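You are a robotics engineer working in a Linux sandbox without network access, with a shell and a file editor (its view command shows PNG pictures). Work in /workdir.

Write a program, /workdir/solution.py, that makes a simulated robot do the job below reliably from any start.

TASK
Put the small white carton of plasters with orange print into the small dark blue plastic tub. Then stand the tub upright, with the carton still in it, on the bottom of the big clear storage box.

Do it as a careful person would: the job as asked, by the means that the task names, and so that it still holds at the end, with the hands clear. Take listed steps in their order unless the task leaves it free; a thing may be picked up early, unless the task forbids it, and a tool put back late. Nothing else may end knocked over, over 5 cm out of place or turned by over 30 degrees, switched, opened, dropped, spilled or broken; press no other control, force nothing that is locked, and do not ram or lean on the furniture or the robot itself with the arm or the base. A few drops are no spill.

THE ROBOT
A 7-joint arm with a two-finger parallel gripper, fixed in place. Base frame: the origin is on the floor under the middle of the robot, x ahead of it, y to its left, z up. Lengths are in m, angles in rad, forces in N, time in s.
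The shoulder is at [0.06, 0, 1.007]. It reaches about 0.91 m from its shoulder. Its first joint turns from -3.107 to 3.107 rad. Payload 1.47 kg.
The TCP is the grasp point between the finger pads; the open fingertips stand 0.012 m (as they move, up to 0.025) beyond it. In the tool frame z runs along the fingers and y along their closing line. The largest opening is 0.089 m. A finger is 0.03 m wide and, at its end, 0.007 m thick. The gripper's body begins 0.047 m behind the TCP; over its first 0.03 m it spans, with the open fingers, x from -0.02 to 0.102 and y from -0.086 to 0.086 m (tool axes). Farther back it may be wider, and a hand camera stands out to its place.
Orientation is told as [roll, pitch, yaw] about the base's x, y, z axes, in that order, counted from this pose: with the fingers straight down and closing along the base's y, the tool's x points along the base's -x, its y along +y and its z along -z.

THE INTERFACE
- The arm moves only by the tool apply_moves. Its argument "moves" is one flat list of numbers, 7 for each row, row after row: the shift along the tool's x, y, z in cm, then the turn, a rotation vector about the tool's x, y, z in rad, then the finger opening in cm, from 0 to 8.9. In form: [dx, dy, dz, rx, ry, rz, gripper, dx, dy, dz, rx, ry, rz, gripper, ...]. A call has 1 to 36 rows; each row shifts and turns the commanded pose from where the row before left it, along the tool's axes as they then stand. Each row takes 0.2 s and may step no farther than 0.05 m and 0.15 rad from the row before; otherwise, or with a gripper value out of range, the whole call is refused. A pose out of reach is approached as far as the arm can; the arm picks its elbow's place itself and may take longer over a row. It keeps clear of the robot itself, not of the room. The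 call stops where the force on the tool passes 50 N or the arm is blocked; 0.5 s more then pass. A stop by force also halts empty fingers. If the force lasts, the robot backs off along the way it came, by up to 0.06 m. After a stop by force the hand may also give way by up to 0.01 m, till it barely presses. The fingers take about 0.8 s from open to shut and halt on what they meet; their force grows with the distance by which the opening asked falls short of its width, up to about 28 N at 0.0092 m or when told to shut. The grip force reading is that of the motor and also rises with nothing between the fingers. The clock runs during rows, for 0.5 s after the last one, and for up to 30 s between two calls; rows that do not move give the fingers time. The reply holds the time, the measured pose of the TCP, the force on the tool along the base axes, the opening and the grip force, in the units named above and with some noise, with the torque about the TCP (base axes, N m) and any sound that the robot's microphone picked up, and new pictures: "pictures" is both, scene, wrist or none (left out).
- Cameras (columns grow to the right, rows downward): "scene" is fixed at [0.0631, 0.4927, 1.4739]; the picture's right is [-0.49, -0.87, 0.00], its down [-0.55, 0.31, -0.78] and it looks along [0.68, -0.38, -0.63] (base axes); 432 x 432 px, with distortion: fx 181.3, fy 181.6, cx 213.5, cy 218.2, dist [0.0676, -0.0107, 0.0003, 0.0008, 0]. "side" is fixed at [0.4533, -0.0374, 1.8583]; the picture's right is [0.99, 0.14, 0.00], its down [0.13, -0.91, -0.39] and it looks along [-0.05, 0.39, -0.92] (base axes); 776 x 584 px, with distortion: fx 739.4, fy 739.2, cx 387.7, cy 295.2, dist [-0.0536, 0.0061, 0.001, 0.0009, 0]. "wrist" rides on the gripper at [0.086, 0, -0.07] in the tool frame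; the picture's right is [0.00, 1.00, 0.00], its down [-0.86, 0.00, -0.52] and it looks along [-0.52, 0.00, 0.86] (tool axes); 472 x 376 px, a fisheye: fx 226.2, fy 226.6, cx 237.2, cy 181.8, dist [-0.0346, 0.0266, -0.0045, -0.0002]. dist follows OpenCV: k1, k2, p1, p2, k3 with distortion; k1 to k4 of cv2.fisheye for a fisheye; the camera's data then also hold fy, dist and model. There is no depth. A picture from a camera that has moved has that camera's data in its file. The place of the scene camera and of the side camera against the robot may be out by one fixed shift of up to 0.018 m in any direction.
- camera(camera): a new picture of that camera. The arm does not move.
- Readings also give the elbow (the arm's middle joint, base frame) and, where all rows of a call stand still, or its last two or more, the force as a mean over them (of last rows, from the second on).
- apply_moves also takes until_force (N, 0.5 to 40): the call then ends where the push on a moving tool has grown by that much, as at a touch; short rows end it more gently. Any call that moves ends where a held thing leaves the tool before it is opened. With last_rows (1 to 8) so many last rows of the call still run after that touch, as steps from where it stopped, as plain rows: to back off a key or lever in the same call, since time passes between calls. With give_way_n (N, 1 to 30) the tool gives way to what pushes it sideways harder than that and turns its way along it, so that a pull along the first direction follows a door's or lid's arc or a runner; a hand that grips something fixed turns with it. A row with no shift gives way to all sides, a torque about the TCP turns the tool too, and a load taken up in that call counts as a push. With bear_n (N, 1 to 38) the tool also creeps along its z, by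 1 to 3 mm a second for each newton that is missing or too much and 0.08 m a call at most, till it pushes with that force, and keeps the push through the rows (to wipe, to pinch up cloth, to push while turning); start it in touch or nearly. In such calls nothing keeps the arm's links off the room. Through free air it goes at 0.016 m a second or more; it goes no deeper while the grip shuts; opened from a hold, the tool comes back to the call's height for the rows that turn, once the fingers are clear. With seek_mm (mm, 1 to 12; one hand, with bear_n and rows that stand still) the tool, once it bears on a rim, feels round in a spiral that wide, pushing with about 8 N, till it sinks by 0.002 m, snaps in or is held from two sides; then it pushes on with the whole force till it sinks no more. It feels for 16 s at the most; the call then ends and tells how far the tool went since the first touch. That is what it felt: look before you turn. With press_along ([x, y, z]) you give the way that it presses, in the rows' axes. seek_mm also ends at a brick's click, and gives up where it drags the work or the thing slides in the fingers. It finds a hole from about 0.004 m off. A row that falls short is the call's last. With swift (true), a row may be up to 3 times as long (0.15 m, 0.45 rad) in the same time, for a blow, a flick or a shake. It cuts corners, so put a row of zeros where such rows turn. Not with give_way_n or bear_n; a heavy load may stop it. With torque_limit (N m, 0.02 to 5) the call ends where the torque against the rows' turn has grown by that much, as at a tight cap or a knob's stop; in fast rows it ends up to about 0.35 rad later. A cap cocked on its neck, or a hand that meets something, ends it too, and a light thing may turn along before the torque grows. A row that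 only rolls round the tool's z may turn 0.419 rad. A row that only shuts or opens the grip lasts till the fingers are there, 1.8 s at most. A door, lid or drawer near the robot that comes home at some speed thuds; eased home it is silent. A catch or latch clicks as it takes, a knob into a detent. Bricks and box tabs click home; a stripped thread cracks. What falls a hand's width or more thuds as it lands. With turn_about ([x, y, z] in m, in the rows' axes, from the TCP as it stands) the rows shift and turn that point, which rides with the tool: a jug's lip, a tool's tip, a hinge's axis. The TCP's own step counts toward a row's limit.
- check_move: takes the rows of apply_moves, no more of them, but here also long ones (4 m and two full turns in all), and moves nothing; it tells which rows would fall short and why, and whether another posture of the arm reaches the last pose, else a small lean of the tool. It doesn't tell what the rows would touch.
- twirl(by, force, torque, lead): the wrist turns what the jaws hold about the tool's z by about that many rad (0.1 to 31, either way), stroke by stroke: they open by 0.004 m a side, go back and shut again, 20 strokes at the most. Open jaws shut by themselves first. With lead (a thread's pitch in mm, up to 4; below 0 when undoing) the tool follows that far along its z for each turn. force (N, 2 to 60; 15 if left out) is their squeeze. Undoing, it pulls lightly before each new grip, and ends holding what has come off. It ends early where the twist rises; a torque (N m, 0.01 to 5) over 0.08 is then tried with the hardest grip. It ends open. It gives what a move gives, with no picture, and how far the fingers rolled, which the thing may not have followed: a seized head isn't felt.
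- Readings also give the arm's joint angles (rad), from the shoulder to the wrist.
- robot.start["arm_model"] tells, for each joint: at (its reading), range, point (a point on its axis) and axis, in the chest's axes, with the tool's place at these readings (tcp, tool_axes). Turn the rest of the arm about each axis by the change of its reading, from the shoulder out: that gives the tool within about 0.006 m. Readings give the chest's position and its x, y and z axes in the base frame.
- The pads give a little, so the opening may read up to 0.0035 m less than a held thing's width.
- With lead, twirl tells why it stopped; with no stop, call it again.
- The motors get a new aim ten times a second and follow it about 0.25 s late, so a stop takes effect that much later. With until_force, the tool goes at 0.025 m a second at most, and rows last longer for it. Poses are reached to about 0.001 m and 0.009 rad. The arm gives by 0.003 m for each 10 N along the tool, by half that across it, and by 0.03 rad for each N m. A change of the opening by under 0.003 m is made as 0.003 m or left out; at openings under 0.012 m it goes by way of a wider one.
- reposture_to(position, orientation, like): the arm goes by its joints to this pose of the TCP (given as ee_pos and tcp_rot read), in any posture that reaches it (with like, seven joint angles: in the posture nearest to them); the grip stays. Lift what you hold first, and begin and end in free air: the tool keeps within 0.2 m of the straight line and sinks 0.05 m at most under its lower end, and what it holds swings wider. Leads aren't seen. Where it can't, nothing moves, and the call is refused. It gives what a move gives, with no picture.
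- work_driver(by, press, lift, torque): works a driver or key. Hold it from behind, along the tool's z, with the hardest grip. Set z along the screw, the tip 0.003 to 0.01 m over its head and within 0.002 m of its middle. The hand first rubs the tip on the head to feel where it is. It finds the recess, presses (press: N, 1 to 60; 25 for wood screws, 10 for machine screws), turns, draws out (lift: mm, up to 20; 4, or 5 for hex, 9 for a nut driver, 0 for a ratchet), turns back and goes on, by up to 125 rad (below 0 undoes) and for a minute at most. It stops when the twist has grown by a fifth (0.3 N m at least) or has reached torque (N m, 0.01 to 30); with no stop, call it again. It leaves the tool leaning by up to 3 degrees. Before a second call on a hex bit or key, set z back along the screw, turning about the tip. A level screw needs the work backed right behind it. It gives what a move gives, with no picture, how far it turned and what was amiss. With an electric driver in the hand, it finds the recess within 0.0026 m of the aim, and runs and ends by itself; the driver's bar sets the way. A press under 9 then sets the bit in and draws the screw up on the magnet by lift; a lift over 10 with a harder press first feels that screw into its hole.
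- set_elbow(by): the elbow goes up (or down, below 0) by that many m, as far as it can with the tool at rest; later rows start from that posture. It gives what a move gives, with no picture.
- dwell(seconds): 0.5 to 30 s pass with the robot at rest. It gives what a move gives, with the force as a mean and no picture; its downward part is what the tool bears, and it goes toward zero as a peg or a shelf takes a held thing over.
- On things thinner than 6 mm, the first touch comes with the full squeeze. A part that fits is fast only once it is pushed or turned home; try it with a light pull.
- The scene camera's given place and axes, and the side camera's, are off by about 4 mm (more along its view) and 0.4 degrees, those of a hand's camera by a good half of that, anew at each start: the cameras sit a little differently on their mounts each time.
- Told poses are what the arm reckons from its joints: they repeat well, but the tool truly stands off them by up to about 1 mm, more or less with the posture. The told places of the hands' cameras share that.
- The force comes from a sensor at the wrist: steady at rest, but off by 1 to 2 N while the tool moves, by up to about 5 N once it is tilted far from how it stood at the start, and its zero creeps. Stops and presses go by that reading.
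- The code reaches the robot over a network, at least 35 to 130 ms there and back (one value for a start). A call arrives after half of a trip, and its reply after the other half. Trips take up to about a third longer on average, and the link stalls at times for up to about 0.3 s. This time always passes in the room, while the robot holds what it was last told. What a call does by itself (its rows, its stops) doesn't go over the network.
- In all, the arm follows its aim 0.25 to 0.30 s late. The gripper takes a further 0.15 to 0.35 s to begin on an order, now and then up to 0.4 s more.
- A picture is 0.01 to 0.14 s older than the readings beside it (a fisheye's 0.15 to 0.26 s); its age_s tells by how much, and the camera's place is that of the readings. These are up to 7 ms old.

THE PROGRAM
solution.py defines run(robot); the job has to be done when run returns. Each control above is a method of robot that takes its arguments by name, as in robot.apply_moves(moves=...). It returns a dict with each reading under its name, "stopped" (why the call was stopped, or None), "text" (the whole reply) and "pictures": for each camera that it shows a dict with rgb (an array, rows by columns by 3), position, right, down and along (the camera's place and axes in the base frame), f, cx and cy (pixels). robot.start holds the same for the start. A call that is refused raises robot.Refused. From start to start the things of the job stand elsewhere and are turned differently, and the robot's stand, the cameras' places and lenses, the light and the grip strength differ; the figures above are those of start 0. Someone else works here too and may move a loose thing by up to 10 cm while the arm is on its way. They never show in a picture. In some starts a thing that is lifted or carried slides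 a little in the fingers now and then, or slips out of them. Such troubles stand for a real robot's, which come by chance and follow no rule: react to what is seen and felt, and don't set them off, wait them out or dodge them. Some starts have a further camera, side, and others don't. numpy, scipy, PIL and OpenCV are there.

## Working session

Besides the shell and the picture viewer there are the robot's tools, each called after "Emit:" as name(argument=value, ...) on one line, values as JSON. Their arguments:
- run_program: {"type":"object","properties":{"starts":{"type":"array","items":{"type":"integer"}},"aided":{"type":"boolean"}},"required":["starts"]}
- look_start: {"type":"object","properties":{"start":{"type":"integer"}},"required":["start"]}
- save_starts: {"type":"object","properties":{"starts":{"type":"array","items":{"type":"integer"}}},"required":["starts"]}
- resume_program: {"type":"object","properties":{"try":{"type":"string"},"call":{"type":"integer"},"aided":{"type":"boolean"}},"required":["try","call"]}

Start 0 reads:
time_s: 0.0
ee_pos: [0.3869, -0.0595, 1.0868]
tcp_rot: [0.0, 0.002, 0.0]
ft_force: [0.0, 0.0, 0.0]
moment: [0.0, 0.0, 0.0]
width: 0.0887
grasp_force: 0.1
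joint angles: [1.122, -0.892, -0.789, 2.112, -0.592, 1.719, -2.683]
elbow: [0.005, -0.201, 1.22]
chest position: [0.0, 0.0001, 1.0069]
chest axes: [[1.0, 0.0, 0.0], [0.0, 1.0, 0.0], [0.0, 0.0, 1.0]]
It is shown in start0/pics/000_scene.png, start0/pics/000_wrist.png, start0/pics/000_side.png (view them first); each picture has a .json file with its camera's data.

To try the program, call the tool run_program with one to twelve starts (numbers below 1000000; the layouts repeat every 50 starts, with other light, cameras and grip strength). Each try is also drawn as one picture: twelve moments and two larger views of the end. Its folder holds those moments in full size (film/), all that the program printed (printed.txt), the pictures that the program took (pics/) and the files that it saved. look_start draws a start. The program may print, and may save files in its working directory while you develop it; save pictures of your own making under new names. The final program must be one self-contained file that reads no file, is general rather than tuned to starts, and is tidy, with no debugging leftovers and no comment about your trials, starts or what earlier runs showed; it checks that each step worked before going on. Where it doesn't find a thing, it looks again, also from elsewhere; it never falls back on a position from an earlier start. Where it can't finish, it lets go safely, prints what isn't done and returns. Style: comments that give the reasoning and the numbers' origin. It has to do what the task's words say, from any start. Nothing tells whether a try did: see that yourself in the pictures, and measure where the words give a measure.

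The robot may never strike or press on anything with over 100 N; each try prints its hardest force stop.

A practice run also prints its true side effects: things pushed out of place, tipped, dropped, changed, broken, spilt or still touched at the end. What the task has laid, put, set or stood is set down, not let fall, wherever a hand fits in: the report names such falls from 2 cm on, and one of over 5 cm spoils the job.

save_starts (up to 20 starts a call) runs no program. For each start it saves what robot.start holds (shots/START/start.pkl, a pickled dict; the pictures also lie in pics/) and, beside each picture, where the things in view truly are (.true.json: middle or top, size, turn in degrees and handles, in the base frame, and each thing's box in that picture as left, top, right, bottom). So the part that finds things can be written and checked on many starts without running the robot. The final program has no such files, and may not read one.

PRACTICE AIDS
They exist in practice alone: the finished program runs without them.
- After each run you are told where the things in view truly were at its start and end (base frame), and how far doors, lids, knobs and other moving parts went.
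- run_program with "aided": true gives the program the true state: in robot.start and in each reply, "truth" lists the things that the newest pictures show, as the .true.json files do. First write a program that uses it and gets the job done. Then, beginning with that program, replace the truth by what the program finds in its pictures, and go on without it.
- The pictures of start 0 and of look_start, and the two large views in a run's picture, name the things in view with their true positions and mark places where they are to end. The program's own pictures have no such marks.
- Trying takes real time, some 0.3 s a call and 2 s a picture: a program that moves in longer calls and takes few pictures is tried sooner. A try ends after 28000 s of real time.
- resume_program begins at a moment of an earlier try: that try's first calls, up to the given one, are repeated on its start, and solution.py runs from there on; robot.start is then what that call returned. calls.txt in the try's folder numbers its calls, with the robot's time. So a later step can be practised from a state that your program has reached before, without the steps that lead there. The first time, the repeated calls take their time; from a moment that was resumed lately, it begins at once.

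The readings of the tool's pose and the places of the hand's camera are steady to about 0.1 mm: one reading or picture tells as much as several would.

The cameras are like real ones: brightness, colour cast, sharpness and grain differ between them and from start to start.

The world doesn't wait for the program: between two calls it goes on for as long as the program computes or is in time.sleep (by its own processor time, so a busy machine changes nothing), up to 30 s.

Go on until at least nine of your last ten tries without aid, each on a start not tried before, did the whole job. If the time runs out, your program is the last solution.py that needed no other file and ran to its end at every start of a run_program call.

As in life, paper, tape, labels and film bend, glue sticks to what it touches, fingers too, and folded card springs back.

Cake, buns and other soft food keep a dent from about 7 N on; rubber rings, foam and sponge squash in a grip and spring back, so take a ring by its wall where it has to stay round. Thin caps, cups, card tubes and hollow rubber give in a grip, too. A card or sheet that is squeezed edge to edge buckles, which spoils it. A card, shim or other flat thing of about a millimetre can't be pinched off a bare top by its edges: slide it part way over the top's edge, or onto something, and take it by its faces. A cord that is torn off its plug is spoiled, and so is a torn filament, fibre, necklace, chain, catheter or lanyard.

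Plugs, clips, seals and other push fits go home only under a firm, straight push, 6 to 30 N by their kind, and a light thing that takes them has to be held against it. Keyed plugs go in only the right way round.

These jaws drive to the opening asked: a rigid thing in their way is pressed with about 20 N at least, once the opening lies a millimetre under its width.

```bash
cd /workdir; ls -laR . | head -50; for f in start0/pics/*.json; do echo $f; cat $f; echo; done; nproc; free -g; python3 -c "import cv2, scipy, numpy; print(cv2.__version__, scipy.__version__, numpy.__version__)"; pip list 2>/dev/null
```

```text
.:
total 16
drwxr-xr-x  4 agent agent 4096 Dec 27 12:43 .
drwxr-xr-x 22 root  root  4096 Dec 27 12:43 ..
drwxr-xr-x  2 agent agent 4096 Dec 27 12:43 pics
drwxr-xr-x  3 agent agent 4096 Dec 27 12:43 start0

./pics:
total 8
drwxr-xr-x 2 agent agent 4096 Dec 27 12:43 .
drwxr-xr-x 4 agent agent 4096 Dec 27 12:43 ..

./start0:
total 12
drwxr-xr-x 3 agent agent 4096 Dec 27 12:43 .
drwxr-xr-x 4 agent agent 4096 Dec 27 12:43 ..
drwxr-xr-x 2 agent agent 4096 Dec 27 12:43 pics

./start0/pics:
total 1116
drwxr-xr-x 2 agent agent   4096 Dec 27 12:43 .
drwxr-xr-x 3 agent agent   4096 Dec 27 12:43 ..
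-rw-r--r-- 1 agent agent    277 Jan  1  1970 000_scene.json
-rw-r--r-- 1 agent agent 288910 Jan  1  1970 000_scene.png
-rw-r--r-- 1 agent agent    275 Jan  1  1970 000_side.json
-rw-r--r-- 1 agent agent 568299 Jan  1  1970 000_side.png
-rw-r--r-- 1 agent agent    276 Jan  1  1970 000_wrist.json
-rw-r--r-- 1 agent agent 260024 Jan  1  1970 000_wrist.png
start0/pics/000_scene.json
{"position": [0.0631, 0.4927, 1.4739], "right": [-0.4901, -0.8717, 0.0], "down": [-0.5485, 0.3084, -0.7772], "along": [0.6775, -0.3809, -0.6293], "f": 181.3, "cx": 213.5, "cy": 218.2, "fy": 181.6, "dist": [0.0676, -0.0107, 0.0003, 0.0008, 0], "model": "radial", "age_s": 0.048}
start0/pics/000_side.json
{"position": [0.4533, -0.0374, 1.8583], "right": [0.9905, 0.1373, 0.0], "down": [0.1263, -0.9106, -0.3935], "along": [-0.0541, 0.3898, -0.9193], "f": 739.4, "cx": 387.7, "cy": 295.2, "fy": 739.2, "dist": [-0.0536, 0.0061, 0.001, 0.0009, 0], "model": "radial", "age_s": 0.016}
start0/pics/000_wrist.json
{"position": [0.3016, -0.0596, 1.1567], "right": [-0.0007, 1.0, -0.0008], "down": [0.8557, 0.0011, 0.5175], "along": [0.5175, -0.0003, -0.8557], "f": 226.2, "cx": 237.2, "cy": 181.8, "fy": 226.6, "dist": [-0.0346, 0.0266, -0.0045, -0.0002], "model": "fisheye", "age_s": 0.231}
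2
               total        used        free      shared  buff/cache   available
Mem:               3           0           3           0           0           3
Swap:              0           0           0
4.12.0 1.16.1 2.3.5
```

View /workdir/start0/pics/000_scene.png

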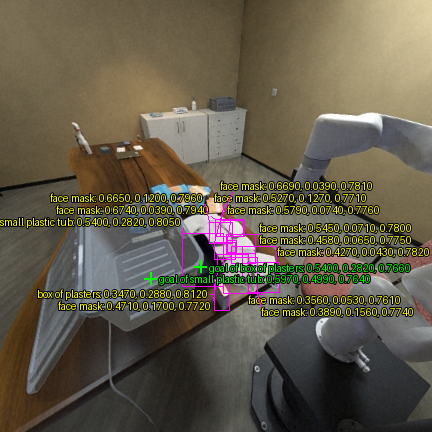

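View /workdir/start0/pics/000_wrist.png

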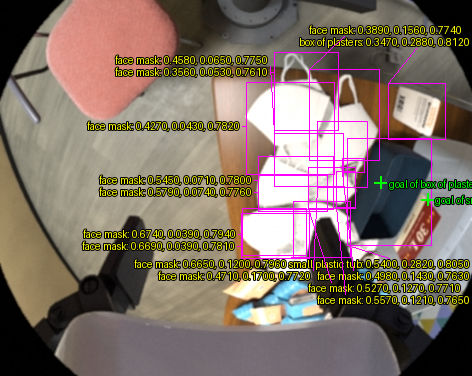

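View /workdir/start0/pics/000_side.png

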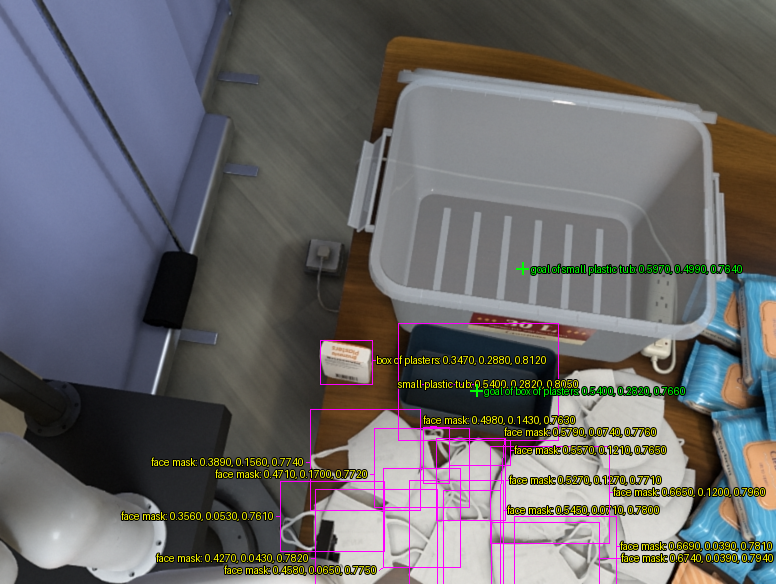

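Emit:
save_starts(starts=[0,1,2,3,4,5,6,7,8,9,10,11,12,13,14,15,16,17,18,19])

```text
shots/0: start.pkl, pics/000_scene.true.json, pics/000_wrist.true.json, pics/000_side.true.json
shots/1: start.pkl, pics/000_scene.true.json, pics/000_wrist.true.json, pics/000_side.true.json
shots/2: start.pkl, pics/000_scene.true.json, pics/000_wrist.true.json, pics/000_side.true.json
shots/3: start.pkl, pics/000_scene.true.json, pics/000_wrist.true.json, pics/000_side.true.json
shots/4: start.pkl, pics/000_scene.true.json, pics/000_wrist.true.json, pics/000_side.true.json
shots/5: start.pkl, pics/000_scene.true.json, pics/000_wrist.true.json, pics/000_side.true.json
shots/6: start.pkl, pics/000_scene.true.json, pics/000_wrist.true.json, pics/000_side.true.json
shots/7: start.pkl, pics/000_scene.true.json, pics/000_wrist.true.json, pics/000_side.true.json
shots/8: start.pkl, pics/000_scene.true.json, pics/000_wrist.true.json, pics/000_side.true.json
shots/9: start.pkl, pics/000_scene.true.json, pics/000_wrist.true.json, pics/000_side.true.json
shots/10: start.pkl, pics/000_scene.true.json, pics/000_wrist.true.json, pics/000_side.true.json
shots/11: start.pkl, pics/000_scene.true.json, pics/000_wrist.true.json, pics/000_side.true.json
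shots/12: start.pkl, pics/000_scene.true.json, pics/000_wrist.true.json, pics/000_side.true.json
shots/13: start.pkl, pics/000_scene.true.json, pics/000_wrist.true.json, pics/000_side.true.json
shots/14: start.pkl, pics/000_scene.true.json, pics/000_wrist.true.json, pics/000_side.true.json
shots/15: start.pkl, pics/000_scene.true.json, pics/000_wrist.true.json, pics/000_side.true.json
shots/16: start.pkl, pics/000_scene.true.json, pics/000_wrist.true.json, pics/000_side.true.json
shots/17: start.pkl, pics/000_scene.true.json, pics/000_wrist.true.json, pics/000_side.true.json
shots/18: start.pkl, pics/000_scene.true.json, pics/000_wrist.true.json, pics/000_side.true.json
shots/19: start.pkl, pics/000_scene.true.json, pics/000_wrist.true.json, pics/000_side.true.json
```

```bash
cd /workdir; ls -R shots/0 shots/1; cat shots/0/pics/000_side.true.json; echo; python3 -c "
import pickle
s=pickle.load(open('shots/0/start.pkl','rb'))
for k,v in s.items():
    if k=='pictures':
        for c,p in v.items(): print(c,{a:(b if a!='rgb' else b.shape) for a,b in p.items()})
    else: print(k,repr(v))
"
```

```text
shots/0:
pics
start.pkl

shots/0/pics:
000_scene.json
000_scene.png
000_scene.true.json
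000_side.json
000_side.png
000_side.true.json
000_wrist.json
000_wrist.png
000_wrist.true.json

shots/1:
pics
start.pkl

shots/1/pics:
000_scene.json
000_scene.png
000_scene.true.json
000_side.json
000_side.png
000_side.true.json
000_wrist.json
000_wrist.png
000_wrist.true.json
{"time_s": 0.0, "things": [{"name": "box of plasters", "centre": [0.347, 0.288, 0.812], "size": [0.072, 0.026, 0.105], "yaw": 177.0, "tilt": 0, "foot_top_z": [0.76, 0.865], "box": [320, 340, 372, 384]}, {"name": "small plastic tub", "centre": [0.54, 0.282, 0.805], "size": [0.215, 0.127, 0.091], "yaw": -4.0, "tilt": 0, "foot_top_z": [0.76, 0.851], "box": [398, 323, 558, 440]}, {"name": "storage box", "top": [0.597, 0.499, 0.764], "size": [0.35, 0.244], "yaw": -1.0}, {"name": "face mask", "centre": [0.427, 0.043, 0.782], "corners": [[0.358, 0.108, 0.779], [0.349, 0.004, 0.774], [0.403, -0.041, 0.779], [0.496, 0.072, 0.785]], "top_z": 0.796, "own_corners": [[0.51, 0.034, 0.782], [0.403, -0.041, 0.779], [0.358, 0.108, 0.779], [0.493, 0.077, 0.785]], "lies_open": 1.0, "box": [315, 489, 437, 597]}, {"name": "face mask", "centre": [0.356, 0.053, 0.761], "corners": [[0.391, 0.139, 0.764], [0.287, 0.059, 0.734], [0.412, -0.015, 0.765], [0.442, 0.049, 0.762]], "top_z": 0.771, "own_corners": [[0.293, 0.029, 0.751], [0.412, -0.015, 0.765], [0.391, 0.139, 0.764], [0.287, 0.059, 0.734]], "lies_open": 1.0, "box": [280, 481, 384, 551]}, {"name": "face mask", "centre": [0.458, 0.065, 0.775], "corners": [[0.48, 0.155, 0.786], [0.38, 0.057, 0.772], [0.525, 0.008, 0.765], [0.544, 0.057, 0.774]], "top_z": 0.787, "own_corners": [[0.397, 0.031, 0.771], [0.534, 0.023, 0.768], [0.48, 0.155, 0.786], [0.381, 0.063, 0.772]], "lies_open": 1.0, "box": [383, 468, 460, 567]}, {"name": "face mask", "centre": [0.545, 0.071, 0.78],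 "corners": [[0.522, 0.143, 0.781], [0.477, 0.007, 0.774], [0.58, -0.008, 0.771], [0.629, 0.042, 0.779]], "top_z": 0.79, "own_corners": [[0.538, 0.139, 0.778], [0.619, 0.027, 0.778], [0.477, 0.007, 0.774], [0.518, 0.14, 0.782]], "lies_open": 1.0, "box": [409, 480, 503, 597]}, {"name": "face mask", "centre": [0.389, 0.156, 0.774], "corners": [[0.414, 0.238, 0.765], [0.314, 0.143, 0.762], [0.458, 0.091, 0.788], [0.466, 0.195, 0.784]], "top_z": 0.79, "own_corners": [[0.314, 0.155, 0.761], [0.429, 0.23, 0.772], [0.458, 0.091, 0.788], [0.324, 0.13, 0.764]], "lies_open": 1.0, "box": [310, 409, 420, 510]}, {"name": "face mask", "centre": [0.498, 0.143, 0.763], "corners": [[0.477, 0.22, 0.761], [0.43, 0.076, 0.766], [0.534, 0.063, 0.765], [0.581, 0.114, 0.761]], "top_z": 0.767, "own_corners": [[0.501, 0.219, 0.761], [0.581, 0.114, 0.761], [0.43, 0.076, 0.766], [0.472, 0.216, 0.761]], "lies_open": 1.0, "box": [423, 427, 449, 483]}, {"name": "face mask", "centre": [0.471, 0.17, 0.772], "corners": [[0.402, 0.222, 0.761], [0.386, 0.154, 0.764], [0.454, 0.076, 0.772], [0.54, 0.204, 0.763]], "top_z": 0.782, "own_corners": [[0.535, 0.21, 0.762], [0.402, 0.222, 0.761], [0.454, 0.076, 0.772], [0.541, 0.192, 0.782]], "lies_open": 1.0, "box": [374, 428, 469, 507]}, {"name": "face mask", "centre": [0.579, 0.074, 0.776], "corners": [[0.517, 0.125, 0.784], [0.566, -0.011, 0.761], [0.633, 0.007, 0.762], [0.67, 0.101, 0.786]], "top_z": 0.788, "own_corners": [[0.513, 0.108, 0.786], [0.566, -0.011, 0.761], [0.67, 0.101, 0.786], [0.523, 0.129, 0.782]], "lies_open": 1.0, "box": [443, 490, 500, 597]}, {"name": "face mask", "centre": [0.674, 0.039, 0.794], "corners": [[0.715, 0.108, 0.798], [0.584, 0.062, 0.801], [0.625, -0.028, 0.771], [0.694, -0.042, 0.769]], "top_z": 0.81, "own_corners": [[0.732,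 0.07, 0.796], [0.676, -0.042, 0.768], [0.584, 0.062, 0.801], [0.715, 0.108, 0.798]], "lies_open": 1.0, "box": [491, 522, 599, 597]}, {"name": "face mask", "centre": [0.527, 0.127, 0.771], "corners": [[0.554, 0.211, 0.78], [0.457, 0.099, 0.767], [0.593, 0.061, 0.766], [0.606, 0.164, 0.775]], "top_z": 0.781, "own_corners": [[0.454, 0.118, 0.767], [0.57, 0.202, 0.779], [0.593, 0.061, 0.766], [0.46, 0.094, 0.767]], "lies_open": 1.0, "box": [436, 438, 505, 520]}, {"name": "face mask", "centre": [0.665, 0.12, 0.796], "corners": [[0.61, 0.199, 0.807], [0.582, 0.102, 0.783], [0.624, 0.046, 0.781], [0.743, 0.116, 0.796]], "top_z": 0.81, "own_corners": [[0.743, 0.093, 0.794], [0.624, 0.046, 0.781], [0.61, 0.199, 0.807], [0.735, 0.128, 0.797]], "lies_open": 1.0, "box": [490, 446, 609, 543]}, {"name": "face mask", "centre": [0.557, 0.121, 0.765], "corners": [[0.615, 0.185, 0.762], [0.513, 0.205, 0.762], [0.515, 0.058, 0.766], [0.644, 0.121, 0.765]], "top_z": 0.769, "own_corners": [[0.536, 0.049, 0.764], [0.64, 0.139, 0.765], [0.513, 0.205, 0.762], [0.511, 0.063, 0.766]], "lies_open": 1.0, "box": [449, 440, 510, 465]}, {"name": "face mask", "centre": [0.669, 0.039, 0.781], "corners": [[0.621, 0.101, 0.799], [0.632, -0.039, 0.762], [0.702, -0.039, 0.766], [0.761, 0.045, 0.779]], "top_z": 0.801, "own_corners": [[0.614, 0.088, 0.793], [0.65, -0.042, 0.763], [0.761, 0.045, 0.779], [0.645, 0.102, 0.8]], "lies_open": 1.0, "box": [514, 516, 616, 597]}]}
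stopped None
text 'time_s: 0.0\nee_pos: [0.3869, -0.0595, 1.0868]\ntcp_rot: [0.0, 0.002, 0.0]\nft_force: [0.0, 0.0, 0.0]\nmoment: [0.0, 0.0, 0.0]\nwidth: 0.0887\ngrasp_force: 0.1\njoint angles: [1.122, -0.892, -0.789, 2.112, -0.592, 1.719, -2.683]\nelbow: [0.005, -0.201, 1.22]\nchest position: [0.0, 0.0001, 1.0069]\nchest axes: [[1.0, 0.0, 0.0], [0.0, 1.0, 0.0], [0.0, 0.0, 1.0]]'
time_s 0.0
ee_pos [0.3869, -0.0595, 1.0868]
tcp_rot [0.0, 0.002, 0.0]
ft_force [0.0, 0.0, 0.0]
moment [0.0, 0.0, 0.0]
width 0.0887
grasp_force 0.1
joint angles [1.122, -0.892, -0.789, 2.112, -0.592, 1.719, -2.683]
elbow [0.005, -0.201, 1.22]
chest position [0.0, 0.0001, 1.0069]
chest axes [[1.0, 0.0, 0.0], [0.0, 1.0, 0.0], [0.0, 0.0, 1.0]]
scene {'position': array([0.0631, 0.4927, 1.4739]), 'right': array([-0.4901, -0.8717,  0.    ]), 'down': array([-0.5485,  0.3084, -0.7772]), 'along': array([ 0.6775, -0.3809, -0.6293]), 'f': 181.3, 'cx': 213.5, 'cy': 218.2, 'fy': 181.6, 'dist': array([ 0.0676, -0.0107,  0.0003,  0.0008,  0.    ]), 'model': 'radial', 'age_s': 0.048, 'rgb': (432, 432, 3)}
wrist {'position': array([ 0.3016, -0.0596,  1.1567]), 'right': array([-7.e-04,  1.e+00, -8.e-04]), 'down': array([0.8557, 0.0011, 0.5175]), 'along': array([ 5.175e-01, -3.000e-04, -8.557e-01]), 'f': 226.2, 'cx': 237.2, 'cy': 181.8, 'fy': 226.6, 'dist': array([-0.0346,  0.0266, -0.0045, -0.0002]), 'model': 'fisheye', 'age_s': 0.231, 'rgb': (376, 472, 3)}
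side {'position': array([ 0.4533, -0.0374,  1.8583]), 'right': array([0.9905, 0.1373, 0.    ]), 'down': array([ 0.1263, -0.9106, -0.3935]), 'along': array([-0.0541,  0.3898, -0.9193]), 'f': 739.4, 'cx': 387.7, 'cy': 295.2, 'fy': 739.2, 'dist': array([-0.0536,  0.0061,  0.001 ,  0.0009,  0.    ]), 'model': 'radial', 'age_s': 0.016, 'rgb': (584, 776, 3)}
arm_model {'at': [1.1219, -0.89134, -0.78906, 2.11202, -0.59219, 1.7188, -2.68222], 'range': [[-3.05433, 3.05433], [-2.02458, 2.05949], [-3.05433, 3.05433], [-0.05236, 3.15905], [-3.05433, 3.05433], [-1.65806, 3.10669], [-3.05433, 3.05433]], 'point': [[0.06, 0.0, 0.0], [0.06, 0.0, 0.0], [-0.0389, -0.2053, 0.1841], [0.0047, -0.2006, 0.2129], [0.3192, -0.0932, 0.3265], [0.3192, -0.0932, 0.3265], [0.3872, -0.0595, 0.2294]], 'axis': [[0.0, 0.0, 1.0], [-0.9009, 0.434, 0.0], [-0.3376, -0.7009, 0.6284], [-0.4412, 0.7075, 0.5521], [0.8866, 0.4389, 0.146], [-0.4436, 0.8962, -0.0002], [-0.0013, -0.0008, -1.0]], 'slides': [False, False, False, False, False, False, False], 'tcp': [0.387, -0.0597, 0.0796], 'tool_axes': [[-1.0, -0.0002, 0.0013], [-0.0002, 1.0, -0.0008], [-0.0013, -0.0008, -1.0]]}
```

Emit:
save_starts(starts=[20,21,22,23,24,25,26,27,28,29,30,31,32,33,34,35,36,37,38,39])

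```text
shots/20: start.pkl, pics/000_scene.true.json, pics/000_wrist.true.json, pics/000_side.true.json
shots/21: start.pkl, pics/000_scene.true.json, pics/000_wrist.true.json, pics/000_side.true.json
shots/22: start.pkl, pics/000_scene.true.json, pics/000_wrist.true.json, pics/000_side.true.json
shots/23: start.pkl, pics/000_scene.true.json, pics/000_wrist.true.json, pics/000_side.true.json
shots/24: start.pkl, pics/000_scene.true.json, pics/000_wrist.true.json, pics/000_side.true.json
shots/25: start.pkl, pics/000_scene.true.json, pics/000_wrist.true.json, pics/000_side.true.json
shots/26: start.pkl, pics/000_scene.true.json, pics/000_wrist.true.json, pics/000_side.true.json
shots/27: start.pkl, pics/000_scene.true.json, pics/000_wrist.true.json, pics/000_side.true.json
shots/28: start.pkl, pics/000_scene.true.json, pics/000_wrist.true.json, pics/000_side.true.json
shots/29: start.pkl, pics/000_scene.true.json, pics/000_wrist.true.json, pics/000_side.true.json
shots/30: start.pkl, pics/000_scene.true.json, pics/000_wrist.true.json, pics/000_side.true.json
shots/31: start.pkl, pics/000_scene.true.json, pics/000_wrist.true.json, pics/000_side.true.json
shots/32: start.pkl, pics/000_scene.true.json, pics/000_wrist.true.json, pics/000_side.true.json
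shots/33: start.pkl, pics/000_scene.true.json, pics/000_wrist.true.json, pics/000_side.true.json
shots/34: start.pkl, pics/000_scene.true.json, pics/000_wrist.true.json, pics/000_side.true.json
shots/35: start.pkl, pics/000_scene.true.json, pics/000_wrist.true.json, pics/000_side.true.json
shots/36: start.pkl, pics/000_scene.true.json, pics/000_wrist.true.json, pics/000_side.true.json
shots/37: start.pkl, pics/000_scene.true.json, pics/000_wrist.true.json, pics/000_side.true.json
shots/38: start.pkl, pics/000_scene.true.json, pics/000_wrist.true.json, pics/000_side.true.json
shots/39: start.pkl, pics/000_scene.true.json, pics/000_wrist.true.json, pics/000_side.true.json
```

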